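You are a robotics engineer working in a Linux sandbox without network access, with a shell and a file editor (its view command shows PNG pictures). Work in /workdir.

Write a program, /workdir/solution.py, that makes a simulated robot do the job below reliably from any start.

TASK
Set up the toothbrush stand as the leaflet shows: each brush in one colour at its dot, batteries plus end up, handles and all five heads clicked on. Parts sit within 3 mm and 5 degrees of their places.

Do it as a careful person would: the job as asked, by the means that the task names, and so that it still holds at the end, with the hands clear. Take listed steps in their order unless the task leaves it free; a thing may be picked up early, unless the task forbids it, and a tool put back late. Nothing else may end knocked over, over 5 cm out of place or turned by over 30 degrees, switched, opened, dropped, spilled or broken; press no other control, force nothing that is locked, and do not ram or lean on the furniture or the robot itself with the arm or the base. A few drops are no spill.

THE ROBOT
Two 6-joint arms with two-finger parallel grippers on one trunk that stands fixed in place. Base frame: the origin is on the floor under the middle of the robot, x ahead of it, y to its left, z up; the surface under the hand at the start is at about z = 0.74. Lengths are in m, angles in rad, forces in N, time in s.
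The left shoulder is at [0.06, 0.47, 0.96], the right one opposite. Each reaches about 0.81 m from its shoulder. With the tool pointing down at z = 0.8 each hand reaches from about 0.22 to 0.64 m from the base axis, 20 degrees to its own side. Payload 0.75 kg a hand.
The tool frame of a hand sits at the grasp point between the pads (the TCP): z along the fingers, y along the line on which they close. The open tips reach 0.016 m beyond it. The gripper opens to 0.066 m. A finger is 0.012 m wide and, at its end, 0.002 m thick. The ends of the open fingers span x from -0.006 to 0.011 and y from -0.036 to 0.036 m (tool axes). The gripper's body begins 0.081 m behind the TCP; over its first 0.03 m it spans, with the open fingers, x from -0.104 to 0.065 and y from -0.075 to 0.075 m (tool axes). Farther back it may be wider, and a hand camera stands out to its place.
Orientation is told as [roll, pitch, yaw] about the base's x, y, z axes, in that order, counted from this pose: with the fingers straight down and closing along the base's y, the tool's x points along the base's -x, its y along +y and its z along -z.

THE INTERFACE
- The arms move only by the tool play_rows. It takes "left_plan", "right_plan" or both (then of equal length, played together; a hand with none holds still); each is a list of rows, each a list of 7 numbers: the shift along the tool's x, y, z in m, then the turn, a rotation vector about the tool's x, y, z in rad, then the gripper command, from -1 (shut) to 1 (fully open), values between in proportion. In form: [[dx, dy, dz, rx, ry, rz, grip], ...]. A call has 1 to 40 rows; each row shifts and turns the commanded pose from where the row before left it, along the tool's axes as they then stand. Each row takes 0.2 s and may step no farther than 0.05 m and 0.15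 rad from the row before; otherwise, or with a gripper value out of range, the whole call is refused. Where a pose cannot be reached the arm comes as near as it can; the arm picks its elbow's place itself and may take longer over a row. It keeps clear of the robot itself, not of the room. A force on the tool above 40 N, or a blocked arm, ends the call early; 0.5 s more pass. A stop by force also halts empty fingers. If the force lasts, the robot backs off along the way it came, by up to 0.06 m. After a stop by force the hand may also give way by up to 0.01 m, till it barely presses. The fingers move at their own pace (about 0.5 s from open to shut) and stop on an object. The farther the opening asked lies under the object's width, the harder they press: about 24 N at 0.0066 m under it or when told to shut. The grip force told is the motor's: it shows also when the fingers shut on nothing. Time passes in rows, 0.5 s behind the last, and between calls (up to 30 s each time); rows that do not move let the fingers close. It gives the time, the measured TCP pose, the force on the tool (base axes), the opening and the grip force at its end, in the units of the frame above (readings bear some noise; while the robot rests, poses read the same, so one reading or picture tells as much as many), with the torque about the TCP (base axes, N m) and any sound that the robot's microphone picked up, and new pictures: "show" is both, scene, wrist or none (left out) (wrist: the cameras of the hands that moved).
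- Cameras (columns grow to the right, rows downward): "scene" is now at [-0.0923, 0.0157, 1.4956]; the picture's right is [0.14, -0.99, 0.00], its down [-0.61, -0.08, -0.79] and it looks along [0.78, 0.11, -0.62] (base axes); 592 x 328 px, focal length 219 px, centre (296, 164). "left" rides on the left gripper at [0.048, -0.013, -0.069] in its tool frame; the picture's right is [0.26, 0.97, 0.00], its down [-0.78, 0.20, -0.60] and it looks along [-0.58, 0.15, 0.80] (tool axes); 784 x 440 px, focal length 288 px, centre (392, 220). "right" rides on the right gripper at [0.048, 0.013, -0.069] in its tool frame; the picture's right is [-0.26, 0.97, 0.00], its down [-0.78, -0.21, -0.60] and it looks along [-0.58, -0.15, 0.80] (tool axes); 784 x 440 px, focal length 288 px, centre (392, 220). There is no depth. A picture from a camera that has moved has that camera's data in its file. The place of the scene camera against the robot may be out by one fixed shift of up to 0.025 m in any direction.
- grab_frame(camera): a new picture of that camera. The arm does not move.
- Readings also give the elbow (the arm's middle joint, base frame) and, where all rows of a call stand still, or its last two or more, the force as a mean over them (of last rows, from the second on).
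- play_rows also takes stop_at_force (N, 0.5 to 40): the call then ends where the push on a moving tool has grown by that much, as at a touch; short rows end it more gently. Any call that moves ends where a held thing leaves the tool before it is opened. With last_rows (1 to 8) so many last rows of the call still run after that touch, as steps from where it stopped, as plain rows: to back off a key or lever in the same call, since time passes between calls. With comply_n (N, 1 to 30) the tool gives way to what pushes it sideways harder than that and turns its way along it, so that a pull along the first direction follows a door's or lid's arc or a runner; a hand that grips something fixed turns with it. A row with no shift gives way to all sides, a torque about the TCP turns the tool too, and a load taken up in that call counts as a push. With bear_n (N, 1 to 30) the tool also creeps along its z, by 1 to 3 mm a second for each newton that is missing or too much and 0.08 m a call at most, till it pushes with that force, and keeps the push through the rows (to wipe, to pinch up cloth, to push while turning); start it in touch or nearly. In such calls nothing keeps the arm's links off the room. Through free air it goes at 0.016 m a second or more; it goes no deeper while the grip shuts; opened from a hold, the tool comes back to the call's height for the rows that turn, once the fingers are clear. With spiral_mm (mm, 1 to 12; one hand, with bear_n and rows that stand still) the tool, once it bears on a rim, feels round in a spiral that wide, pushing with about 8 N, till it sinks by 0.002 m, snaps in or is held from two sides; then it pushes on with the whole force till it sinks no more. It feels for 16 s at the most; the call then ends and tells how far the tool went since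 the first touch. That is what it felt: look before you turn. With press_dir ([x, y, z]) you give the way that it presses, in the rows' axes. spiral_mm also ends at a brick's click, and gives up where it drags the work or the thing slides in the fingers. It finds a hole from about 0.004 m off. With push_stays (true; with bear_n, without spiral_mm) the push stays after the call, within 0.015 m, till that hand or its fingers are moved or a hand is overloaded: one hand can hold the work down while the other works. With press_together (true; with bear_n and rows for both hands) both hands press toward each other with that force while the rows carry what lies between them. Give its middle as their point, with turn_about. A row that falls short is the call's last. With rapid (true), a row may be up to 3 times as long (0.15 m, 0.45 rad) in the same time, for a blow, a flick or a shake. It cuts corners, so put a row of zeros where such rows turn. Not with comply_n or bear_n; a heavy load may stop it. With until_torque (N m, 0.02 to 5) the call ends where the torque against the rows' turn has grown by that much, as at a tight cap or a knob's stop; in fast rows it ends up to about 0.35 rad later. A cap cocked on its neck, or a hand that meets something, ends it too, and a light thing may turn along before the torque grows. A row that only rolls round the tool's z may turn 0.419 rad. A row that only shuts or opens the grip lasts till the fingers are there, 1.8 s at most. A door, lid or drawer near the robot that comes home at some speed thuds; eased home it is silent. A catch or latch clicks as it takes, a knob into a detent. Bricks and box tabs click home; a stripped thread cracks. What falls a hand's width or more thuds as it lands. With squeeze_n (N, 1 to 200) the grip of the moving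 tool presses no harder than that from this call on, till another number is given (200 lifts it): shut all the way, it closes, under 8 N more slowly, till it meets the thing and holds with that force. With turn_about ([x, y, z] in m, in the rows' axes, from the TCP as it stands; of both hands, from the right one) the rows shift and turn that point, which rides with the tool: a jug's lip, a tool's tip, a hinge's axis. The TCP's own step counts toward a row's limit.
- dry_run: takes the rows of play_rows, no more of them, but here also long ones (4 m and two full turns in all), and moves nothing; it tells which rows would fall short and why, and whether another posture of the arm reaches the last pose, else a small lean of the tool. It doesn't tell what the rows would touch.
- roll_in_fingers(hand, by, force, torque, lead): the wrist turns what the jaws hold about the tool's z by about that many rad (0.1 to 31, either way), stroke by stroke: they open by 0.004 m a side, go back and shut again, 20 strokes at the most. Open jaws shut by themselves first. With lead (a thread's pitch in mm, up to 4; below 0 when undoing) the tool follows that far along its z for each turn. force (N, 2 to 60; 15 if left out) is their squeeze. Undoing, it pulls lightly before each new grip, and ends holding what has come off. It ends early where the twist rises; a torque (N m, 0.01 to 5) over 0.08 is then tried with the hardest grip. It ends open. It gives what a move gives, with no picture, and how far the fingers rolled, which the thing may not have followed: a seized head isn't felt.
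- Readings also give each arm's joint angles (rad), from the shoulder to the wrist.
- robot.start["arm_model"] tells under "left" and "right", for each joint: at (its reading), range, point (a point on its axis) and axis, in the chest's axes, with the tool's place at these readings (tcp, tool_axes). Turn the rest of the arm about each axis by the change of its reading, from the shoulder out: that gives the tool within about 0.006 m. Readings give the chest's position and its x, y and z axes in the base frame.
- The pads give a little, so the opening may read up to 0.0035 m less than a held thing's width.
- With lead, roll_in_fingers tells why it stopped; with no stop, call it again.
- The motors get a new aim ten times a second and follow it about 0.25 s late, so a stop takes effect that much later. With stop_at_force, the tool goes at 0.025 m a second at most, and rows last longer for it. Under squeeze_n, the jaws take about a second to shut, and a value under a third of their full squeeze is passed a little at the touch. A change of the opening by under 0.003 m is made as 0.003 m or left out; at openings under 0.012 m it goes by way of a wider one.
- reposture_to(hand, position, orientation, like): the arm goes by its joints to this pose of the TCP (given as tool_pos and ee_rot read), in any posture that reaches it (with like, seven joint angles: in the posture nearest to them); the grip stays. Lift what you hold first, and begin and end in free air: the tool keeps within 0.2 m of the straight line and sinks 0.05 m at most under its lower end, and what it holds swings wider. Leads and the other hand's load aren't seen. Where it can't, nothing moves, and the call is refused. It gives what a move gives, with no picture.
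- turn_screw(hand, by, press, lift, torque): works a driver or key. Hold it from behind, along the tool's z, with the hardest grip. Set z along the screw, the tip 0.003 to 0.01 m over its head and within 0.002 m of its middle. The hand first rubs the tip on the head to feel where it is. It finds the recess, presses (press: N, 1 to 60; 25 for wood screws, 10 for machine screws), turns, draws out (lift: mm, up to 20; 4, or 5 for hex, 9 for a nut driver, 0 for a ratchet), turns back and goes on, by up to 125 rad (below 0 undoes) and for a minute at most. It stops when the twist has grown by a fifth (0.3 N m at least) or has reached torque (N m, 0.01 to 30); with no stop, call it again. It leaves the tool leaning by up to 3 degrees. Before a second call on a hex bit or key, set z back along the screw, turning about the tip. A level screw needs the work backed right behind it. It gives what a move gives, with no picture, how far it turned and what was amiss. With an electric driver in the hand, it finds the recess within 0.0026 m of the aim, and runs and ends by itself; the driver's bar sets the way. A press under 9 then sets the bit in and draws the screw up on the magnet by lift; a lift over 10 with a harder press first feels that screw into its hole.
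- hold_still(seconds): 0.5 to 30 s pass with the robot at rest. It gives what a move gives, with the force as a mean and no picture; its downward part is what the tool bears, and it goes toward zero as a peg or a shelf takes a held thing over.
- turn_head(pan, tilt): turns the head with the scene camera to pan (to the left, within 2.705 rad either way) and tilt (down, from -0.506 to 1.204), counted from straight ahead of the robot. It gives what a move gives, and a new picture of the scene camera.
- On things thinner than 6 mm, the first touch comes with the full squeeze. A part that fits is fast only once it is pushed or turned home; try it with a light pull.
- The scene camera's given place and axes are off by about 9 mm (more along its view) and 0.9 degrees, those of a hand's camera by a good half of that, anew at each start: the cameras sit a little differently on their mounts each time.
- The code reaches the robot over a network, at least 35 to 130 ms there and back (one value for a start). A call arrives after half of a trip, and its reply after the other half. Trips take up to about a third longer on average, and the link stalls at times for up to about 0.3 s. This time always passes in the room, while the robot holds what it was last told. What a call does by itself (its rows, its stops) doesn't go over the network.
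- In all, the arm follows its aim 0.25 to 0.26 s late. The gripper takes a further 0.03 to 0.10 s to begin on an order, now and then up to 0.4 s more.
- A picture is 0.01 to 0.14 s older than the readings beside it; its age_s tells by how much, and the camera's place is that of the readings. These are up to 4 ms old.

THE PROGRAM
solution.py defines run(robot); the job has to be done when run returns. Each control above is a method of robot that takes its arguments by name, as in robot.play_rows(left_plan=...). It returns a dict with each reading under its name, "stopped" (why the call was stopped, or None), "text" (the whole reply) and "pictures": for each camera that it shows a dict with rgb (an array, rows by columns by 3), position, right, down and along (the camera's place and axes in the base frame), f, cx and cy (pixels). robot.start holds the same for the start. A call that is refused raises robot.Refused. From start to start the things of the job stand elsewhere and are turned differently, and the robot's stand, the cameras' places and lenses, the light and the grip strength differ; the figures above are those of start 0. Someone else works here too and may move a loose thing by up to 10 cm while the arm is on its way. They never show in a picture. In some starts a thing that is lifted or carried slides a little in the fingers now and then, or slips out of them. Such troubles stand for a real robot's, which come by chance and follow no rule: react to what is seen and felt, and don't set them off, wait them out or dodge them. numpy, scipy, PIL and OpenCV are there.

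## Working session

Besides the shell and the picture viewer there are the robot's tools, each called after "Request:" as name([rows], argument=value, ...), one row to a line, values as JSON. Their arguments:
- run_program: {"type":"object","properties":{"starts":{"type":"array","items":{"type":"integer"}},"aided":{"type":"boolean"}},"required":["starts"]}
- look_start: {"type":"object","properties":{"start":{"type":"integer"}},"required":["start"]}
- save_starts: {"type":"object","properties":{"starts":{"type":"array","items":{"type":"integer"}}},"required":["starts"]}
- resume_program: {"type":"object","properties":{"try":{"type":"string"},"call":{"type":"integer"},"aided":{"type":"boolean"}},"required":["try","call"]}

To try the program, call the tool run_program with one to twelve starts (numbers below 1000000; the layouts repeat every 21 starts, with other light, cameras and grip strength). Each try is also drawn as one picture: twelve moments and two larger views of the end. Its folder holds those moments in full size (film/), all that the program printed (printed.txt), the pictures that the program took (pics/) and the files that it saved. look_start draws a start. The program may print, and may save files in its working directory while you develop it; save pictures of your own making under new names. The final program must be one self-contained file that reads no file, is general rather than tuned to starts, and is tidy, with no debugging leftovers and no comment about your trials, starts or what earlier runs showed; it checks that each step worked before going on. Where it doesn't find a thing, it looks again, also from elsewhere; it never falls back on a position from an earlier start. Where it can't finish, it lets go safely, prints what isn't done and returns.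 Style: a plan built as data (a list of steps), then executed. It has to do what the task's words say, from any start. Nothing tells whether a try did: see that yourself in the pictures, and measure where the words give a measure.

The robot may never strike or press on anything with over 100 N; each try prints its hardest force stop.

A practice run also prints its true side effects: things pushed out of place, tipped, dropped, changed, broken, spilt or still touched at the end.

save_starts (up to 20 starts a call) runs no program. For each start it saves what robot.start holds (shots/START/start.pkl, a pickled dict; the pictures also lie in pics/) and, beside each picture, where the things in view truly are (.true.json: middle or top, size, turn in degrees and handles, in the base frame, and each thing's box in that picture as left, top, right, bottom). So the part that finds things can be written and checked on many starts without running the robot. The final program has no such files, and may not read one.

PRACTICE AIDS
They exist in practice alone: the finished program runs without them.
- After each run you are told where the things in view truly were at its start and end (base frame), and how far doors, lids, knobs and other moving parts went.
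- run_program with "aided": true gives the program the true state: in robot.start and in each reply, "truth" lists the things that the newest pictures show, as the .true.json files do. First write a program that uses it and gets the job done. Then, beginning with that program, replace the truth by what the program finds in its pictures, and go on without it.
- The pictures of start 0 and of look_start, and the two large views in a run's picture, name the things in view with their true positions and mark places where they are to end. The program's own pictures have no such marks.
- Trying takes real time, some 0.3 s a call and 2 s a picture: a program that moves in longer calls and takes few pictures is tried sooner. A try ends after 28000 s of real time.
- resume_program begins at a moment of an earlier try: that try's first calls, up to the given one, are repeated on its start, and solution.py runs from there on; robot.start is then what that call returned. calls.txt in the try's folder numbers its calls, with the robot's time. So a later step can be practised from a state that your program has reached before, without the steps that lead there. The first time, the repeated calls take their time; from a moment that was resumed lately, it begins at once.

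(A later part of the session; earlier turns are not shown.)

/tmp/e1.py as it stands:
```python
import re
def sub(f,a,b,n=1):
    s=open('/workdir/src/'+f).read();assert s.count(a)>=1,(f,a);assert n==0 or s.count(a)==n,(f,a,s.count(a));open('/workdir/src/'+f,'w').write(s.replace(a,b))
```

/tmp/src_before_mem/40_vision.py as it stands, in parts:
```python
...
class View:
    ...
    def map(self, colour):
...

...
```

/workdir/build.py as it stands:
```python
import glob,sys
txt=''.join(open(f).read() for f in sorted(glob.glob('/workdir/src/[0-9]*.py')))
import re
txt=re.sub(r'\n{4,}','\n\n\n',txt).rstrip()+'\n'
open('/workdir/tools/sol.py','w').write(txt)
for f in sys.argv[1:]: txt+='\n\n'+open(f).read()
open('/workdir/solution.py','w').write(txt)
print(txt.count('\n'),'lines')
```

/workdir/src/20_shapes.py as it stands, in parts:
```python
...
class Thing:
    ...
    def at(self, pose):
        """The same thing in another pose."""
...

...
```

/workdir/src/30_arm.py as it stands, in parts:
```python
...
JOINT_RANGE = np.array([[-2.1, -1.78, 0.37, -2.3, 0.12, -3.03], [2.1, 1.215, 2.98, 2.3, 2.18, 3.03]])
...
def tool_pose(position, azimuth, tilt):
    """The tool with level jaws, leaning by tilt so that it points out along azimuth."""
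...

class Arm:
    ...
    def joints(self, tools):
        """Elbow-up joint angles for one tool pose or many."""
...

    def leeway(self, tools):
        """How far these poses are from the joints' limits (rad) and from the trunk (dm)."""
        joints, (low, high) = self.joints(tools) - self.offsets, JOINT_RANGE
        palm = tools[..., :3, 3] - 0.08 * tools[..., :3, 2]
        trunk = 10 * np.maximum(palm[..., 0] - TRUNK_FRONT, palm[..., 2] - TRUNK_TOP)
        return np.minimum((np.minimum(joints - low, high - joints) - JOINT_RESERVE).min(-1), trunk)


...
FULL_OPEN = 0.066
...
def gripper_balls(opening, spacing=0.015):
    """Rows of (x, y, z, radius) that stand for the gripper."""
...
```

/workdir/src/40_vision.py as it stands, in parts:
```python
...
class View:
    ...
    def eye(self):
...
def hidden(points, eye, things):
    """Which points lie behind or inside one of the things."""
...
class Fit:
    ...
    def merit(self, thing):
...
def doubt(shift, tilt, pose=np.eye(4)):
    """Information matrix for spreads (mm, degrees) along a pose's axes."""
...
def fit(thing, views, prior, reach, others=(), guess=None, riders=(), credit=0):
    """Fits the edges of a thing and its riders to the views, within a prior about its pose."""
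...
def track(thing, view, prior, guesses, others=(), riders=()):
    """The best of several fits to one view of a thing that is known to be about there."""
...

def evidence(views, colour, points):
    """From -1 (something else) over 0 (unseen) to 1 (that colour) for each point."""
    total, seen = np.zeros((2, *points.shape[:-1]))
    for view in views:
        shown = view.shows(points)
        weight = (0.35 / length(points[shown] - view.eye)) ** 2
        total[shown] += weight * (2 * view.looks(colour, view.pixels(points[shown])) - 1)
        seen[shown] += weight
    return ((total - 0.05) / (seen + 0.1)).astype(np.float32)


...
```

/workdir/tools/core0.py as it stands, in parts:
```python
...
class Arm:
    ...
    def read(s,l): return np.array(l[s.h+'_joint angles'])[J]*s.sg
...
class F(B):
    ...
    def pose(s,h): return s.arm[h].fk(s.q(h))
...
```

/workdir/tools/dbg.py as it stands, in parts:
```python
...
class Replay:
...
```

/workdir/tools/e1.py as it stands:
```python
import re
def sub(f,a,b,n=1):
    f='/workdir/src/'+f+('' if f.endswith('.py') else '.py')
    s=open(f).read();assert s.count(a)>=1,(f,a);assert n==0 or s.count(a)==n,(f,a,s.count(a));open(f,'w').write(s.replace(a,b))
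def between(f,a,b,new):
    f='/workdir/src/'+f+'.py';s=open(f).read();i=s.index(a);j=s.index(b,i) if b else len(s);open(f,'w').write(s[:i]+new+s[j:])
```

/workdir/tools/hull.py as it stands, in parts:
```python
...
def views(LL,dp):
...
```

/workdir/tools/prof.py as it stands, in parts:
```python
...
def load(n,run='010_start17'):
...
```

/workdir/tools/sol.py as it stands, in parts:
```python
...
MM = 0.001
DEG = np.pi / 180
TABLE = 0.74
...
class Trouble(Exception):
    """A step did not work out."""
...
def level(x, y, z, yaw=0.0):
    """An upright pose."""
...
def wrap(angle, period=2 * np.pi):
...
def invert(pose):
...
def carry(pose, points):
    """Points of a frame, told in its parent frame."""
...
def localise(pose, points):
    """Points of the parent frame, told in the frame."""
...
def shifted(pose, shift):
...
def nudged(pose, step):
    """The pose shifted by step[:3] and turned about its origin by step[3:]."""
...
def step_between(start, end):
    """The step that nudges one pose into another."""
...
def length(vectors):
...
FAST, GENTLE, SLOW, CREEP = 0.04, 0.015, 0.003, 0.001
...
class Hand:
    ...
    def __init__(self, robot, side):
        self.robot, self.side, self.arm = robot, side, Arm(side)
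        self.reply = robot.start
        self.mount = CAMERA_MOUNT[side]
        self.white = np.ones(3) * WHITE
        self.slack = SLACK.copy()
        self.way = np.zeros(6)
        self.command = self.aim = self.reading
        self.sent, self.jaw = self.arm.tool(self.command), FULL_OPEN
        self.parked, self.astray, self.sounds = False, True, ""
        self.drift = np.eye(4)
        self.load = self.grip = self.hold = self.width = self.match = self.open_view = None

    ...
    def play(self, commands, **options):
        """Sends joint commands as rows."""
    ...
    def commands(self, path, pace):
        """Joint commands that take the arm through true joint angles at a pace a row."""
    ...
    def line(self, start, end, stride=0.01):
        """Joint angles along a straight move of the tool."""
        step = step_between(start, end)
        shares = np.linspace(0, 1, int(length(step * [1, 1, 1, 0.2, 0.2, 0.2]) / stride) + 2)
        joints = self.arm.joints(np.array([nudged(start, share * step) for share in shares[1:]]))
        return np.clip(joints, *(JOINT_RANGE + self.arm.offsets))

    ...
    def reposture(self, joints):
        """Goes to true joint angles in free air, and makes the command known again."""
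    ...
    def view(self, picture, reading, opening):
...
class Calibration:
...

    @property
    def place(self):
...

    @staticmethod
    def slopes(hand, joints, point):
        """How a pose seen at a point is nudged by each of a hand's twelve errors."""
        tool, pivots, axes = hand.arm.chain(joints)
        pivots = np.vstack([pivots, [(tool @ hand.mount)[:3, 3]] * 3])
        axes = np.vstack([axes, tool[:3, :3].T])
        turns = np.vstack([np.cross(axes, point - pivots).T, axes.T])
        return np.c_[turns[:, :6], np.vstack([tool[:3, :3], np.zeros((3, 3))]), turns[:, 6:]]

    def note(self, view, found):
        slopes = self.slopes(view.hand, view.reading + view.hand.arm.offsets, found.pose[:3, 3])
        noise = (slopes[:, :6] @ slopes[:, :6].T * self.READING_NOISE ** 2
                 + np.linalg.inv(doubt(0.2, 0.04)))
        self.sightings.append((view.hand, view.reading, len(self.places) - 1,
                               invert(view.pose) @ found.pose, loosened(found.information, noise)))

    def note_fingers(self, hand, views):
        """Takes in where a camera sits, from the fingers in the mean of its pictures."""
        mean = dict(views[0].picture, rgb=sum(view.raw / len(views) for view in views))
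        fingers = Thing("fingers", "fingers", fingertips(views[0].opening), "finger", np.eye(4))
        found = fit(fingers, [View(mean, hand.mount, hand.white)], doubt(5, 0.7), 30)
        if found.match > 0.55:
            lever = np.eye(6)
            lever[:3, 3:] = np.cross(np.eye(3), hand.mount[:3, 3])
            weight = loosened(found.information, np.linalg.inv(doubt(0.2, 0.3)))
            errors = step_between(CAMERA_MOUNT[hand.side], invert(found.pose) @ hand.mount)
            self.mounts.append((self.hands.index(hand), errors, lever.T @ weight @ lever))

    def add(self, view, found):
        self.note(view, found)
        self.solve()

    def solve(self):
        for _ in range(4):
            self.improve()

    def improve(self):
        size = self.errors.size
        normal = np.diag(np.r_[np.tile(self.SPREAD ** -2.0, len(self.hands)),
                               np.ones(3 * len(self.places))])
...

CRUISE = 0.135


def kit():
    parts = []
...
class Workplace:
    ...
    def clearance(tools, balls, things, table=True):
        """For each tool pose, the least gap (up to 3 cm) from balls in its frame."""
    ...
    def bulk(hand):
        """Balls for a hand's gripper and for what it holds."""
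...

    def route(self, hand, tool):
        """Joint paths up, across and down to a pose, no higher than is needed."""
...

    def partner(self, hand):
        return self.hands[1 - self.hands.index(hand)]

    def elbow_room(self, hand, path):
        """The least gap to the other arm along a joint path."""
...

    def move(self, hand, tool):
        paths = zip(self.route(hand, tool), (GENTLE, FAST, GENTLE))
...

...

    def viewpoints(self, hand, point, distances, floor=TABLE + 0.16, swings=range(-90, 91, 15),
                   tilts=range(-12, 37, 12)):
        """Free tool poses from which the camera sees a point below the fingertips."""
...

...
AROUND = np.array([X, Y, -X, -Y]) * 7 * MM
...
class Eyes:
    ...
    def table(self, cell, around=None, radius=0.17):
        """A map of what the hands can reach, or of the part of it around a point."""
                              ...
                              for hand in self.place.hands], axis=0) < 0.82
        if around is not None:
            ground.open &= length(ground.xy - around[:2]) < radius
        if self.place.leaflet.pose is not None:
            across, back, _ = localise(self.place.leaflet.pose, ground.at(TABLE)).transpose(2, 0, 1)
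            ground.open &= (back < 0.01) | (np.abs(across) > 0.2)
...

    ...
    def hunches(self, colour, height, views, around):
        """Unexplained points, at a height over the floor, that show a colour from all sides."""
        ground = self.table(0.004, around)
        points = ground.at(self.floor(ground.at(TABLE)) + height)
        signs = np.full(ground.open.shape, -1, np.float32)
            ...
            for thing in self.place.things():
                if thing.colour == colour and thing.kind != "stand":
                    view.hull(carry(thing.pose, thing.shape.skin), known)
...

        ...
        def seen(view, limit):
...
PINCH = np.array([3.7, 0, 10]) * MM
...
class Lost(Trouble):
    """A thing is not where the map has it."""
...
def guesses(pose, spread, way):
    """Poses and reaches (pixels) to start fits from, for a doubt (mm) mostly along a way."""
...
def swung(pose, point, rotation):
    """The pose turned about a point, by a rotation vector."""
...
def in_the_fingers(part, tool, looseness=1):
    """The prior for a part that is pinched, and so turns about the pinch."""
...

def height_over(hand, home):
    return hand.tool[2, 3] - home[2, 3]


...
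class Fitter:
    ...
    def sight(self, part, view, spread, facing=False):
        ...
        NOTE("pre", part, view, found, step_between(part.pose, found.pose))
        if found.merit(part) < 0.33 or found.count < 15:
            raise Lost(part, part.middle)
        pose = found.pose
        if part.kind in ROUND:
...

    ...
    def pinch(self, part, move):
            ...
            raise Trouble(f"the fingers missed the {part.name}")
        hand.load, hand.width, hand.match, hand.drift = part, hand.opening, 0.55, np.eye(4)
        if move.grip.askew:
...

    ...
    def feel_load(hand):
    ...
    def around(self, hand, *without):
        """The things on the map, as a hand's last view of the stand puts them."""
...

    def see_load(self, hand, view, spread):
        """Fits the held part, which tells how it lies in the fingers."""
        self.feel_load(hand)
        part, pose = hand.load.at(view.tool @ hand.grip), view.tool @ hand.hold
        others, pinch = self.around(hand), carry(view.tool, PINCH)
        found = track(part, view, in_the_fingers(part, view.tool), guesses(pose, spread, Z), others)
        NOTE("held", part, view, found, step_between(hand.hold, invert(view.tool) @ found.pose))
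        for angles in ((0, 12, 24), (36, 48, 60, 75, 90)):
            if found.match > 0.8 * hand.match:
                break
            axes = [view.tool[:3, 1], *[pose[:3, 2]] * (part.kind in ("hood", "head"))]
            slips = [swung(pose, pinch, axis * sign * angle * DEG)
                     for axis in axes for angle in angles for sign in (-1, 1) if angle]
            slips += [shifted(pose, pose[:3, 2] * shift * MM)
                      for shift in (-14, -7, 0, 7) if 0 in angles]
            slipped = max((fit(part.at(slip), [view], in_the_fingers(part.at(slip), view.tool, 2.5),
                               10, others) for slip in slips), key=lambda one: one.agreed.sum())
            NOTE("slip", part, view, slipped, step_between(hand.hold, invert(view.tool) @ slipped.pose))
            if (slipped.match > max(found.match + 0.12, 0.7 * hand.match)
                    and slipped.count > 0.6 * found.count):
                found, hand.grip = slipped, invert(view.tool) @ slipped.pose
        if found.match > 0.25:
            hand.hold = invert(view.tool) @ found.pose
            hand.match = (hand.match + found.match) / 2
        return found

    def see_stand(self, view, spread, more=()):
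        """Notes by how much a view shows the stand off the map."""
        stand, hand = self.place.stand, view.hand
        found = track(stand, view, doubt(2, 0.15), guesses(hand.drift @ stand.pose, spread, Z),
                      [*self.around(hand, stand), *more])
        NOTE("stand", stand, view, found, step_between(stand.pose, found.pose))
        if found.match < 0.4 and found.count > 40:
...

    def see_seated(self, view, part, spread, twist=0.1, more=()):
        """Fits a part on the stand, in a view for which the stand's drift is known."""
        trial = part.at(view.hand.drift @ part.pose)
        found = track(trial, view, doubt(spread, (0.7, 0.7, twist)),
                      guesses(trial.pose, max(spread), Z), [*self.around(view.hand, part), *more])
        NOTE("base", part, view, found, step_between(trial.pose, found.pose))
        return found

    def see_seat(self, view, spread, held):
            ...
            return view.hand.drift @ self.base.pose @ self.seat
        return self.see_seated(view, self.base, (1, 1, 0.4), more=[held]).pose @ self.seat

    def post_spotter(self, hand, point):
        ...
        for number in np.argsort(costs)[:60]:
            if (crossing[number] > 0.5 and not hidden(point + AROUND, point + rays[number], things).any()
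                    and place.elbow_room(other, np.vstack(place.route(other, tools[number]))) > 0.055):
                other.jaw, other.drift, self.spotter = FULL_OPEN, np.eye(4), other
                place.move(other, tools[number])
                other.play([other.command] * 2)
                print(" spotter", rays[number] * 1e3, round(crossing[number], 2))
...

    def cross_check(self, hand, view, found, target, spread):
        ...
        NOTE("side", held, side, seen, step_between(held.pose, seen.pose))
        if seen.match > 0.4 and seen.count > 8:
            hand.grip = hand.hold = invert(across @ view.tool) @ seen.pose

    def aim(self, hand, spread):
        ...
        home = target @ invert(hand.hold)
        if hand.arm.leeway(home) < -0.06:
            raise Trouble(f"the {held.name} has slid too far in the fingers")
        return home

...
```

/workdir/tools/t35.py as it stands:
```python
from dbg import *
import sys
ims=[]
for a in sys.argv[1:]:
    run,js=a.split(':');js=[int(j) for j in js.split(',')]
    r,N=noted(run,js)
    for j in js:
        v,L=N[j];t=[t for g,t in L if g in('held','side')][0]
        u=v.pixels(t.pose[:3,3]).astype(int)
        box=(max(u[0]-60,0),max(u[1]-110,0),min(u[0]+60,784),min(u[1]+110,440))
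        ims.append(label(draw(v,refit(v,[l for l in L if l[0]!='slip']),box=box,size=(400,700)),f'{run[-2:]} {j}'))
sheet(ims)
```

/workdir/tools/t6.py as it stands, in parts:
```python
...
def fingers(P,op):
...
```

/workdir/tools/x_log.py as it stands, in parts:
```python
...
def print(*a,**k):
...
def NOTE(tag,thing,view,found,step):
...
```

```bash
cd /workdir; cat > /tmp/e.py <<'E'
exec(open('/workdir/tools/e1.py').read())
sub('40_vision','''def evidence(views''','''def bare_edges(thing, view, others=()):
    """How well a view shows a thing's edges where they are, whatever their colour."""
    return fit(thing, [view], doubt(0.01, 0.01), 3, others, credit=1)


def evidence(views''')
# routes
between('60_world','    def route(self','    def partner(','''    @staticmethod
    def ascent(hand, tool, rise):
        """Joint angles straight up from a tool pose, as far as the arm reaches."""
        tools = np.array([shifted(tool, Z * z) for z in np.linspace(0, max(rise, 0), 12)])
        leeway = hand.arm.leeway(tools)
        reached = np.logical_and.accumulate(leeway >= min(leeway[0], -0.05))
        return hand.arm.within(hand.arm.joints(tools[reached]))

    def route(self, hand, tool, detours=150):
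        """Joint paths up, across and down to a pose: the plainest that keep clear of things.

        Gives by how much they keep the gap that is wanted, and the paths.
        """
        ends, balls, things = np.array([hand.goal, tool]), self.bulk(hand), self.things()
        tight = self.clearance(ends, balls, things) - MM
        lowest = [(carry(end, balls[:, :3])[:, 2] - balls[:, 3]).min() for end in ends]
        short = length(ends[0, :3, 3] - ends[1, :3, 3]) < 0.03
        heights = np.arange(TABLE + (0 if short else CRUISE), TABLE + 0.34, 0.02)
        chance, best = np.random.default_rng(0), (-np.inf, None)
        for number, height in enumerate([*heights, *chance.choice(heights, detours)]):
            up, down = (self.ascent(hand, end, height - low) for end, low in zip(ends, lowest))
            corners = [up[-1], down[-1]]
            if number >= len(heights):
                corners[1:1] = hand.arm.within(corners + chance.normal(*DETOUR, (2, 6)), 0.04)
            across = np.vstack([np.linspace(a, b, int(np.abs(b - a).max() / 0.04) + 2)
                                for a, b in zip(corners, corners[1:])])
            tools = np.array([hand.arm.tool(joints) for joints in across])
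            away = length(tools[:, None, :3, 3] - ends[:, :3, 3])
            margin = np.min(self.clearance(tools, balls, things)
                            - np.minimum((tight + 0.3 * away).min(1), 0.022))
            if margin > best[0]:
                best = margin, (up, across, down[::-1])
            if margin > 0:
                break
        if number >= len(heights):
            print(" DETOUR", number, round(best[0] / MM, 1))
        return best

''')
between('60_world','    def move(self','    def viewpoints(','''    @staticmethod
    def follow(hand, margin, paths):
        paces = (GENTLE, FAST if margin > 0 else GENTLE, GENTLE)
        hand.play([command for path, pace in zip(paths, paces)
                   for command in hand.commands(path, pace)])

    def travel(self, hand, tool):
        """Moves a hand through free air, with the other one out of the way."""
        self.park(self.partner(hand))
        if hand.astray:
            self.park(hand)
        margin, paths = self.route(hand, tool)
        if margin < -0.014:
            raise Trouble(f"the {hand.side} hand has no free way")
        self.follow(hand, margin, paths)

    def park(self, hand, directly=False):
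        if not hand.parked:
            rest = tool_pose((0.33, 0.55 * hand.arm.sign, 1.04), 0.3 * hand.arm.sign, 0)
            for _ in range(0 if directly else 3):
                with contextlib.suppress(OutOfReach):
                    self.follow(hand, *self.route(hand, rest))
                    break
            hand.reposture(hand.arm.joints(rest))
            hand.parked = True

''')
sub('60_world','CRUISE = 0.135\n','''CRUISE = 0.135
# Mean and spread of the changes to the joints with which a way round things is sought.
DETOUR = ([0, -0.15, 0, 0, 0, 0], [0.12, 0.1, 0.12, 0, 0.12, 0])
''')
sub('30_arm','''    def leeway(self''','''    def within(self, joints, reserve=0):
        """The nearest joint angles that the arm can take."""
        low, high = JOINT_RANGE + self.offsets
        return np.clip(joints, low + reserve, high - reserve)

    def leeway(self''')
sub('50_hand','''        joints = self.arm.joints(np.array([nudged(start, share * step) for share in shares[1:]]))
        return np.clip(joints, *(JOINT_RANGE + self.arm.offsets))''','''        tools = np.array([nudged(start, share * step) for share in shares[1:]])
        return self.arm.within(self.arm.joints(tools))''')
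sub('50_hand','self.load = self.grip = self.hold = self.width = self.match = self.open_view = None','self.load = self.grip = self.hold = self.width = self.open_view = None')
sub('80_work','''            if (crossing[number] > 0.5 and not hidden(point + AROUND, point + rays[number], things).any()
                    and place.elbow_room(other, np.vstack(place.route(other, tools[number]))) > 0.055):
                other.jaw, other.drift, self.spotter = FULL_OPEN, np.eye(4), other
                place.move(other, tools[number])
''','''            if crossing[number] < 0.5 or hidden(point + AROUND, point + rays[number], things).any():
                continue
            margin, paths = place.route(other, tools[number], detours=0)
            if margin > 0 and place.elbow_room(other, np.vstack(paths)) > 0.055:
                other.jaw, other.drift, self.spotter = FULL_OPEN, np.eye(4), other
                place.follow(other, margin, paths)
''')
# held part
between('80_work','    def see_load(self','    def see_stand(','''    def see_load(self, hand, view, spread):
        """Fits the held part, which tells how it lies in the fingers."""
        self.feel_load(hand)
        part = hand.load.at(view.tool @ hand.grip)
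        found = track(part, view, in_the_fingers(part, view.tool),
                      guesses(view.tool @ hand.hold, spread, Z), self.around(hand))
        NOTE("held", part, view, found, step_between(hand.hold, invert(view.tool) @ found.pose))
        found = self.see_slip(hand, [view], found.pose) or found
        if found.match > 0.25:
            hand.hold = invert(view.tool) @ found.pose
        return found

    def see_slip(self, hand, views, pose):
        """A far better fit of the held part than a pose, if it has slid in the fingers."""
        part, tool, others = hand.load, views[0].tool, self.around(hand)
        before = [bare_edges(part.at(pose), view, others) for view in views]
        if min(edges.match for edges in before) > 0.62:
            return None
        trials = map(part.at, slips(part, pose, tool, swings=len(views) > 1 or part.kind != "head"))
        best = max((fit(trial, views, in_the_fingers(trial, tool, 2.5), 10, others)
                    for trial in trials), key=lambda found: found.agreed.sum())
        after = [bare_edges(part.at(best.pose), view, others) for view in views]
        NOTE("slip", part, views[0], best, step_between(invert(tool) @ pose, invert(tool) @ best.pose))
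        print("   edges", [(round(e.match, 2), e.count) for e in before + after])
        if min(edges.match for edges in after) > 0.66 and any(
                new.agreed.sum() > 1.3 * old.agreed.sum() + 5 for old, new in zip(before, after)):
            print("SLIPPED")
            hand.grip = invert(tool) @ best.pose
            return best
        return None

''')
sub('80_work','''def height_over(''','''def slips(part, pose, tool, swings):
    """Poses into which a pinched part may have slid, or else swung."""
    along, pinch = pose[:3, 2], carry(tool, PINCH)
    turns = [np.cross(tool[:3, 1], along) * angle for angle in (-6, 6)]
    turns += [tool[:3, 1] * angle for angle in (-24, -12, 12, 24) if swings]
    turns += [along * angle for angle in (-24, -12, 12, 24) if part.kind == "hood"]
    return [*(shifted(pose, along * shift * MM) for shift in (-14, -7, 0, 7)),
            *(swung(pose, pinch, rotation * DEG) for rotation in turns)]


def height_over(''')
sub('80_work','hand.load, hand.width, hand.match, hand.drift = part, hand.opening, 0.55, np.eye(4)','hand.load, hand.width, hand.drift = part, hand.opening, np.eye(4)')
sub('80_work','''        if seen.match > 0.4 and seen.count > 8:
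            hand.grip = hand.hold = invert(across @ view.tool) @ seen.pose
''','''        side.pose, pose = invert(across) @ side.pose, invert(across) @ seen.pose
        if seen.count > 15 and (slipped := self.see_slip(hand, [view, side], pose)):
            hand.hold = invert(view.tool) @ slipped.pose
        elif seen.count > 8 and seen.match > 0.4:
            hand.hold = invert(view.tool) @ pose
''')
sub('80_work','''        if found.merit(part) < 0.33 or found.count < 15:
            raise Lost(part, part.middle)
''','''        if found.count < 15 or found.merit(part) < (
                0.2 if bare_edges(part.at(found.pose), view, place.things(part)).match > 0.66 else 0.33):
            raise Lost(part, part.middle)
''')
sub('80_work','''    def see_seated(self, view, part, spread, twist=0.1, more=()):
        """Fits a part on the stand, in a view for which the stand's drift is known."""
        trial = part.at(view.hand.drift @ part.pose)
        found = track(trial, view, doubt(spread, (0.7, 0.7, twist)),
                      guesses(trial.pose, max(spread), Z), [*self.around(view.hand, part), *more])
''','''    def see_seated(self, view, part, spread, twist=0.1, more=()):
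        """Fits a part on the stand, with its ring, in a view whose drift is known."""
        trial, others = part.at(view.hand.drift @ part.pose), self.around(view.hand, part)
        rings = [other for other in others if other.kind == "ring" and other.seated
                 and part.kind == "handle" and other.colour == part.colour]
        found = track(trial, view, doubt(spread, (0.7, 0.7, twist)),
                      guesses(trial.pose, max(spread), Z), [*others, *more], rings)
''')
sub('80_work','''        return self.see_seated(view, self.base, (1, 1, 0.4), more=[held]).pose @ self.seat''','''        spread = (1, 1, 0.4) if view.hand.load else (1.5, 1.5, 2)
        return self.see_seated(view, self.base, spread, more=[held]).pose @ self.seat''')
sub('80_work','''        if hand.arm.leeway(home) < -0.06:
            raise''','''        gap = self.place.clearance(home[None], gripper_balls(hand.width), self.around(hand))[0]
        if hand.arm.leeway(home) < -0.06 or gap < -2 * MM:
            raise''')
# search
sub('65_eyes','''                if thing.colour == colour and thing.kind != "stand":''','''                if thing.colour == colour or colour == "grey" and thing.kind not in ("board", "cup"):''')
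sub('65_eyes','''        ground = self.table(0.004, around)
        points = ground.at(self.floor''','''        if around is not None:
            yield around
        ground = self.table(0.004, around)
        points = ground.at(self.floor''')
E
python /tmp/e.py; python build.py tools/x_log.py; cd runs; for s in 51 53 42 48 59; do echo == $s; grep -E "SKEW|TWIST|TRUE.*(handle|brush head)" 029_start$s/trace.txt | sed 's/stand \[.*//' | cut -c1-90 | tr '\n' ';'; echo; done; cat ../tools/t29.py | head -20; cat ../tools/t18.py
```

```text
2758 lines
== 51
TRUE blue brush handle [-0.8  0.4 -0. ] yaw 1.0 tilt 0 ; SKEW blue handle -0.9 0.75;TRUE pink brush handle [-0.3  0.8 -0. ] yaw 1.0 tilt 0 ; SKEW pink handle -1.1 0.77;TRUE green brush handle [-0.7  1.5 -0. ] yaw 2.0 tilt 0 ; SKEW green handle -0.3 0.79; SKEW tube 4.4 0.87;TWIST; SKEW tube -1.7 0.88;
== 53
TRUE blue brush handle [ 0.2 -0.6 -0. ] yaw 1.0 tilt 0 ; SKEW blue handle 0.4 0.8;TRUE pink brush handle [ 0.8 -0.3 -0. ] yaw 1.0 tilt 0 ; SKEW pink handle -1.1 0.79;TRUE green brush handle [ 0.6 -0.6 -0. ] yaw 1.0 tilt 0 ; SKEW green handle -0.6 0.79;TRUE brush head [ 246.4  166.6 -124.1] yaw 38.0 tilt 0 ;TRUE brush head [ 191.4  166.6 -124.1] yaw 38.0 tilt 0 ;TRUE brush head [ 136.4  166.6 -124.1] yaw 38.0 tilt 0 ;TRUE brush head [ 0.7 -0.2 -0.1] yaw 0.0 tilt 0 ;TRUE brush head [ 0.5 -0.9 -0.1] yaw 2.0 tilt 1 ; SKEW tube -0.3 0.96;
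== 42
TRUE blue brush handle [ 0.2  0.2 -0. ] yaw -1.0 tilt 0 ; SKEW blue handle -0.8 0.78;TRUE pink brush handle [-0.2 -0.2 -0. ] yaw 1.0 tilt 0 ; SKEW pink handle -0.1 0.79;TRUE green brush handle [-0.2  0.7 -0. ] yaw 0.0 tilt 0 ; SKEW green handle -0.1 0.81; SKEW tube 4.3 0.85;TWIST; SKEW tube -2.0 0.95;
== 48
TRUE blue brush handle [ 0.3 -1.1 -0. ] yaw 0.0 tilt 0 ; SKEW blue handle -0.3 0.79;TRUE pink brush handle [-0.1 -0.9 -0. ] yaw 1.0 tilt 0 ; SKEW pink handle -0.4 0.8;TRUE green brush handle [-0.5 -0.7 -0. ] yaw 0.0 tilt 0 ; SKEW green handle -1.1 0.79;TRUE brush head [  -2.3  114.1 -124.1] yaw 114.0 tilt 0 ;TRUE brush head [ -58.5  114.9 -124.1] yaw 114.0 tilt 0 ;TRUE brush head [-111.8  116.3 -124.1] yaw 113.0 tilt 0 ;TRUE brush head [ 1.3  0.5 -0.1] yaw 1.0 tilt 1 ;TRUE brush head [ 0.8 -0.5 -0.1] yaw 0.0 tilt 0 ; SKEW tube 0.4 0.84;
== 59
TRUE blue brush handle [-0.3  0.3 -0. ] yaw -1.0 tilt 0 ; SKEW blue handle -1.0 0.83;TRUE pink brush handle [-0.2 -0.8 -0. ] yaw 0.0 tilt 0 ; SKEW pink handle -0.1 0.79;TRUE green brush handle [ 0.1 -1.  -0. ] yaw 0.0 tilt 0 ; SKEW green handle -0.8 0.78;TRUE brush head [ 107.4 -189.1 -124.1] yaw -115.0 tilt 0 ;TRUE brush head [ 0.3 -0.9 -0.1] yaw 0.0 tilt 0 ;TRUE brush head [ 0.6 30.  -0.1] yaw 0.0 tilt 0 ; SKEW tube 1.4 0.89;
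from dbg import *
import sys
for run in sorted(glob.glob(f'/workdir/runs/{sys.argv[1]}_*')):
    run=run.split('/')[-1];r=Replay(run);out={};st=None
    for i,(n,k,x) in enumerate(r.calls):
        if not x.get('pictures'):continue
        for t in x.get('truth') or []:
            if 'stand' in t['name']:st=t
        for t in x.get('truth') or []:
            if st and 'head' in t['name']:
                p=localise(level(*st['centre'][:2],TABLE,st['yaw']*DEG),np.array(t['centre']))*1e3
                for k,q in dict(b=(-100,0,172),p=(-45,0,172),g=(10,0,172),s1=(71.5,15,58),s2=(71.5,-15,58)).items():
                    if length(p-q)<5:out.setdefault(k,[]).append((i,wrap(t['yaw']-st['yaw'],360),t['tilt']))
    print(run,{k:(v[0],v[-1],len(v)) for k,v in out.items()})
from dbg import *
import sys
for s in map(int,sys.argv[1:]):
    w=world(s);t0=time.time();job=Job(Stub(s));job.place=job.eyes.place=w
    job.eyes.table_top=np.array([[.2,-.7],[.9,-.7],[.9,.8],[.2,.8]],np.float32)
    for p in w.parts:
        if p.pose is None:
            b=w.peg_board if p.kind=='ring' else None
            if b:p.pose=b.pose@RING_POSTS[COLOURS[::-1].index(p.colour)]
    w.leaflet.pose=level(.78,w.stand.pose[1,3]*.5,TABLE,-np.pi/2)
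    d=Slider(w).plan(.3);out=[f"{s} yaw {yaw_of(w.stand.pose)/DEG:.0f} drag{len(d.strokes)} to {d.end/[1,1,DEG]} swept {[t.name for t in d.swept]} {time.time()-t0:.0f}s"]
    def carry_out(part,move):part.pose=move.goal;out.append('aside '+part.name+' '+describe(move))
    job.carry_out=carry_out
    try:
        for p in d.swept:carry_out(p,job.way_aside(p,[w.stand.at(q) for _,P in d.strokes for q in P]))
    except Trouble as t:out.append(str(t))
    w.stand.pose=levels(d.end);line=[]
    for st,fin in zip(PLAN,finished(w.stand)):
        P=[p for p in w.parts if p.kind==st.kind and not p.seated and (p.colour not in COLOURS or p.colour==st.socket) and p.pose is not None]
        if not P:line.append(st.kind+':unknown');continue
        try:
            while True:
                part,m=job.choose(P,fin.pose)
                if part in P:break
                carry_out(part,m[0])
        except Trouble as t:line.append(st.kind+' FAIL '+str(t));part=P[0];m=[]
        if len(m)>1 or (m and m[0].cost>2.5):line.append(f"{st.kind}/{st.socket}:"+'+'.join(describe(x) for x in m))
        part.pose,part.carrier=fin.pose,w.stand
    print(*out,'\n    ',*line,f'{time.time()-t0:.0f}s',flush=True)
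```

```bash
cd /workdir/tools; cat > t37.py <<'E'
from dbg import *
import sys,re
for run in sorted(glob.glob(f'/workdir/runs/{sys.argv[1]}*')):
    run=run.split('/')[-1];r=Replay(run);out={};st=None
    M=[tuple(map(int,l.split()[1:])) for l in open(f'/workdir/runs/{run}/trace.txt') if l.startswith('MARK')]
    for i,(n,k,x) in enumerate(r.calls):
        if not x.get('pictures'):continue
        for t in x.get('truth') or []:
            if 'stand' in t['name']:st=t
        for t in x.get('truth') or []:
            if st and 'handle' in t['name'] and 'board' not in t['name']:
                p=localise(level(*st['centre'][:2],TABLE,st['yaw']*DEG),np.array(t['centre']))*1e3
                if abs(p[1])<3 and abs(p[2]-100)<2:
                    y=int(wrap(t['yaw']-st['yaw'],360));o=out.setdefault(t['name'].split()[0],[])
                    if not o or abs(o[-1][2]-y)>1:o.append((i,max(m[0] for m in M if m[1]<=i),y))
    print(run[-2:],{k:v[:6] for k,v in out.items()})
E
python t37.py 029
```

```text
42 {'blue': [(499, 6, 0)], 'pink': [(555, 7, 2), (714, 10, 0)], 'green': [(596, 8, 1)]}
44 {'blue': [(514, 6, 1)], 'pink': [(555, 7, 1)], 'green': [(602, 8, 7), (624, 8, 0)]}
46 {'blue': [(481, 6, -1)], 'pink': [(529, 7, 0)], 'green': [(569, 8, -1)]}
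48 {'blue': [(439, 6, 0)], 'pink': [(502, 7, 1)], 'green': [(565, 8, 0)]}
50 {'blue': [(419, 6, -1)], 'pink': [(462, 7, -1)], 'green': [(522, 8, -1), (1590, 19, 1)]}
51 {'blue': [(493, 6, 0)], 'pink': [(537, 7, 1), (769, 10, -3), (799, 10, -5)], 'green': [(585, 8, 2), (1271, 18, 0)]}
53 {'blue': [(369, 6, 0), (523, 9, -2), (568, 9, -4)], 'pink': [(424, 7, 1)], 'green': [(464, 8, 1)]}
54 {'blue': [(512, 6, 0)], 'pink': [(565, 7, 0)], 'green': [(600, 8, -5), (640, 8, 0)]}
55 {'blue': [(437, 6, 0)], 'pink': [(478, 7, 0)], 'green': [(525, 8, 0), (1004, 17, -10)]}
57 {'blue': [(476, 6, 0), (502, 6, -3)], 'pink': [(535, 7, 0)], 'green': [(576, 8, 0), (1257, 18, -2)]}
58 {'blue': [(642, 6, -1), (906, 12, -4)], 'pink': [(676, 7, 0)], 'green': [(737, 8, 0), (906, 12, 7)]}
59 {'blue': [(388, 6, -1)], 'pink': [(431, 7, 0)], 'green': [(473, 8, 0)]}
```

```bash
cd /workdir/runs; awk '/^MARK 10 /{f=1} /^MARK 11 /{f=0} f' 029_start51/trace.txt | grep -vE "stand stand|base " | cut -c1-260 | grep -vE "held|pre " | head -50; awk '/^MARK 9 /{f=1} /^MARK 10 /{f=0} f' 029_start53/trace.txt | grep -vE "stand stand|base |held|pre " | cut -c1-260 | head -50; grep -c AGAIN 029*/trace.txt | tr '\n' ' '
```

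```text
MARK 10 643
STEP ring pink pink ring [('right', 0.3, 24, 22)] call 643 t1271 cpu143
  [648]board peg board m0.72/0.81 n465 [ 1.  -0.2 -0.2] [-0.3 -0.   0. ]
 at [-0.04 -0.61  0.05]
 grip [ 1.   0.7  0.4  3.8 -3.6 -2.5] 20.2 32.8
 lift [5.4, 3.1, -2.5] [ 0.3   1.18 -0.17]
 miss [  0.75  -1.58 -39.52] [ 0.7 -0.8  0. ]
 spotter [-29.61 161.52  44.  ] 0.99
  [663]side pink ring m0.92/0.92 n16 [-0.7 -0.5  0.5] [ 0.2 -0.1 -0. ]
 miss [  1.83  -0.81 -37.77] [ 0.3 -0.5  0. ]
  [668]side pink ring m0.88/0.88 n14 [-1.2 -1.2  1.5] [-0.1  0.2 -0. ]
 miss [  0.27   1.04 -32.3 ] [ 0.5 -0.5  0. ]
  [674]side pink ring m0.91/0.91 n11 [-2.6 -2.4  2.7] [-0.1  0.  -0. ]
 miss [  1.77   1.34 -32.33] [ 0.6 -0.1  0. ]
  [677]side pink ring m0.73/0.73 n11 [-2.8 -2.6  2.9] [ 0.1  0.3 -0. ]
 miss [  0.85   0.73 -30.08] [ 0.6 -0.6  0. ]
  [682]side pink ring m0.25/0.25 n10 [-2.5 -2.3  2.5] [-0.6  0.3  0. ]
 miss [ -2.14  -2.24 -27.5 ] [ 0.1 -0.5 -0. ]
  [688]side pink ring m0.57/0.55 n7 [-2.3 -2.1  2.2] [-0.5  0.3  0. ]
 miss [  0.28   0.35 -11.45] [0.1 0.3 0. ]
   7:8.1(2) [-1.3  0.7]   3:3.2(2) [-1.2  0.5]   2:1.8(0) [-1.1  0.9]
  [693]side pink ring m0.50/0.50 n12 [-0.3 -0.3  0.3] [ 0.1  0.1 -0. ]
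 miss [ 3.32  2.72 -2.69] [-3.7  1.3 -0. ]
 ENTRY ring [3.3 2.7] -4.1
AGAIN
  [697]side pink ring m0.33/0.32 n6 [-3.3 -3.1  3.3] [-0.5  0.4 -0. ]
 miss [  1.92   0.67 -23.37] [-1.  -0.8 -0. ]
  [700]side pink ring m0.41/0.40 n7 [-3.2 -2.9  3.2] [ 0.1  0.5 -0.1]
 miss [  0.32  -0.24 -30.  ] [ 0.2 -0.1  0. ]
  [706]side pink ring m0.80/0.74 n5 [-3.5 -3.3  3.5] [-0.4  0.4 -0. ]
 miss [ -1.52  -0.22 -12.72] [-0.  -0.3 -0. ]
   7:9.1(-1) [-0.4  1.3]   3:3.8(2) [-0.6  0.8]   2:3.0(2) [-0.9  0.8]
  [711]side pink ring m0.55/0.55 n9 [-1.8 -1.6  1.8] [-0.3  0.3 -0. ]
 miss [ 3.8   2.4  -4.37] [ 0.3 -0.1  0. ]
 ENTRY ring [3.8 2.4] -2.6
   0N:2.9(2) [-2.  -0.4] 0.1 AGAIN
  [716]side pink ring m0.10/0.10 n13 [-0.9 -0.9  1. ] [-0.4  0.1  0. ]
 miss [  0.94  -0.83 -24.51] [ 1.4 -0.9  0. ]
  [719]side pink ring m0.13/0.13 n14 [-0.7 -0.7  0.7] [-0.2  0.1  0. ]
 miss [  0.04   0.13 -31.03] [0.2 0.2 0. ]
  [725]side pink ring m0.65/0.62 n6 [-2.8 -2.5  2.4] [-0.9  0.4  0. ]
 miss [ -0.73   0.64 -10.52] [-0.2  0.1 -0. ]
   7:8.7(2) [ 1.  -0.1]   3:8.7(5) [1.5 0.5]
  [729]side pink ring m0.30/0.29 n7 [-1.1 -1.   1. ] [-0.4  0.2  0. ]
 miss [-1.51 -0.1  -8.69] [-0.7  0.3 -0. ]
 ENTRY ring [-1.5 -0.1] 1.7
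AGAIN
  [733]side pink ring m0.11/0.11 n12 [-0.7 -0.6  0.7] [-0.   0.2 -0. ]
 miss [ -0.6   -0.31 -26.84] [-0.6  0.2 -0. ]
  [737]side pink ring m0.21/0.21 n19 [ 0.5  0.5 -0.6] [ 0.1 -0.3  0. ]
MARK 9 471
STEP ring blue blue ring [('right', 1.0, 32, 22)] call 471 t868 cpu61
  [476]board peg board m0.79/0.82 n347 [-1.1  0.8  1.9] [ 0.   0.1 -0. ]
 at [0.79 0.72 0.61]
 grip [ 0.3  0.2 -0.3  3.7 -0.4 -0. ] 20.4 29.0
 lift [1.4, 0.9, -2.8] [ 0.08 -0.25  1.07]
 miss [ -1.25  -0.57 -37.64] [ 0.3 -0.1 -0. ]
 spotter [-45.18 157.87  44.  ] 0.99
  [492]side blue ring m0.65/0.65 n13 [-0.4 -0.4  0.3] [-0.3 -0.2  0. ]
 miss [ -0.22  -0.01 -36.16] [0.6 0.2 0. ]
  [498]side blue ring m0.69/0.69 n15 [-2.1 -2.2  2.4] [ 0.1  0.5 -0.1]
 miss [  0.35   1.42 -34.19] [-0.5 -0.5 -0. ]
  [501]side blue ring m0.65/0.65 n13 [-2.3 -2.3  2.6] [ 0.1  0.3 -0.1]
 miss [  0.08  -0.14 -31.63] [-0.  -0.3 -0. ]
  [507]side blue ring m0.38/0.38 n19 [ 0.6  0.6 -0.6] [-0.  -0.1  0. ]
 miss [-2.45 -2.09 -8.72] [1. 0. 0.]
   4:-0.8(0) [-1.4  0.6]   2:-0.8(3) [-0.   1.5]
  [511]side blue ring m0.34/0.34 n13 [-2.1 -2.1  2.2] [ 0.1  0.2 -0. ]
 miss [ 1.6   1.   -0.21] [-0.1 -1.4  0. ]
 ENTRY ring [1.6 1. ] -6.8
   4N:-0.2(10) [0.8 1.4] 0.1 
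  [515]side blue ring m0.78/0.78 n9 [-1.9 -1.9  2. ] [ 0.2  0.2 -0. ]
 miss [ 1.76  1.45 -3.05] [ 0.5 -2.5  0. ]
NOT HOME
   0N:3.7(3) [0.6 0.9] 0.1    2N:3.1(3) [-1.5 -1.1] -0.1    4N:2.9(5) [-1.8 -1.5] -0.2    6N:2.5(12) [-1.4 -0. ] -0.1    8N:2.4(16) [-1.3  0.5] -0.1    12N:2.1(22) [-0.5  0.7] -0.2 
  [524]side blue ring m0.50/0.50 n10 [-1.5 -1.5  1.5] [ 0.2  0.1 -0. ]
 miss [ 1.16  0.9  -2.78] [ 0.2 -1.4  0. ]
NOT HOME
   0N:2.8(2) [0.8 0.9] -0.0    2N:2.7(4) [0.3 0.7] -0.0    4N:2.2(5) [-0.6  0.6] -0.1    6N:2.3(12) [-0.5  1. ] 0.0    8N:2.1(15) [-0.4  1. ] -0.1    12N:1.9(19) [-0.2  1.2] -0.2    4N:2.2(10) [-0.4  1.4] -0.0 
  [534]side blue ring m0.80/0.80 n10 [-3.9 -3.9  3.4] [ 0.1  0.3 -0.1]
 miss [ 1.07 -2.73 -4.04] [ 2.6 -2.  -0.1]
NOT HOME
AGAIN
  [538]side blue ring m0.17/0.17 n11 [-3.4 -3.1  2.6] [-0.6  0.5 -0. ]
 miss [ -2.38  -6.64 -20.56] [ 4.2 -3.7 -0.1]
  [543]side blue ring m0.33/0.33 n22 [ 1.6  1.6 -1.2] [ 0.  -0.1  0. ]
 miss [ -0.58  -1.72 -31.81] [ 0.2 -1.3  0. ]
  [549]side blue ring m0.31/0.31 n17 [ 0.7  0.6 -0.4] [ 0.2 -0.5  0. ]
 miss [ -0.04   0.71 -29.52] [0.3 0.4 0. ]
  [555]side blue ring m0.36/0.36 n22 [ 2.2  2.  -1.2] [ 0.4 -0.3  0. ]
 miss [ -1.62  -0.2  -10.88] [-0.1  0.6  0. ]
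   7:6.3(0) [-0.7 -1.1]   3:3.9(2) [-0.6 -0.3]   2:2.8(2) [-0.5  0.1]
  [560]side blue ring m0.42/0.42 n12 [-1.6 -1.7  1.2] [ 0.1  0.1 -0. ]
 miss [ 2.14  1.9  -3.83] [-0.6 -0.5 -0. ]
 ENTRY ring [2.1 1.9] -3.2
   0N:2.5(1) [-0.8  0.2] -0.0    0N:2.8(1) [0.3 2.1] -0.1    2N:2.8(2) [0.3 3.5] 0.3    4N:2.4(6) [0.2 3.4] 0.3    6N:1.9(9) [0.2 3.7] 0.3    4N:2.0(5) [-0.2  3.7] 0.4 
  [569]side blue ring m0.32/0.32 n15 [ 0.5  0.4 -0.3] [ 0.1 -0.1  0. ]
 miss [ 0.02 -0.48 -1.3 ] [ 0.4 -0.9  0. ]
 sits blue ring 0.99 0.99 [ 0.7  -0.38 -0.92]
TRUE blue marker ring [ 0.2 -0.6 -0. ] yaw -39.0 tilt 0 stand [0.408, -0.005] -128.0
029_start42/trace.txt:7 029_start44/trace.txt:42 029_start46/trace.txt:1 029_start48/trace.txt:3 029_start50/trace.txt:34 029_start51/trace.txt:9 029_start53/trace.txt:2 029_start54/trace.txt:4 029_start55/trace.txt:8 029_start57/trace.txt:2 029_start58/trace.txt:5 029_start59/trace.txt:2 
```

```bash
cd /workdir/tools; sed -i 's/box=(max(u\[0\]-60,0),max(u\[1\]-110,0),min(u\[0\]+60,784),min(u\[1\]+110,440))/h=70 if t.kind=="ring" else 110;box=(max(u[0]-60,0),max(u[1]-h,0),min(u[0]+60,784),min(u[1]+h,440))/' t35.py; python t35.py 029_start51:673,674,677,688,693 029_start53:497,498,501,506,507,511,515
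```

```text
(no output)
```

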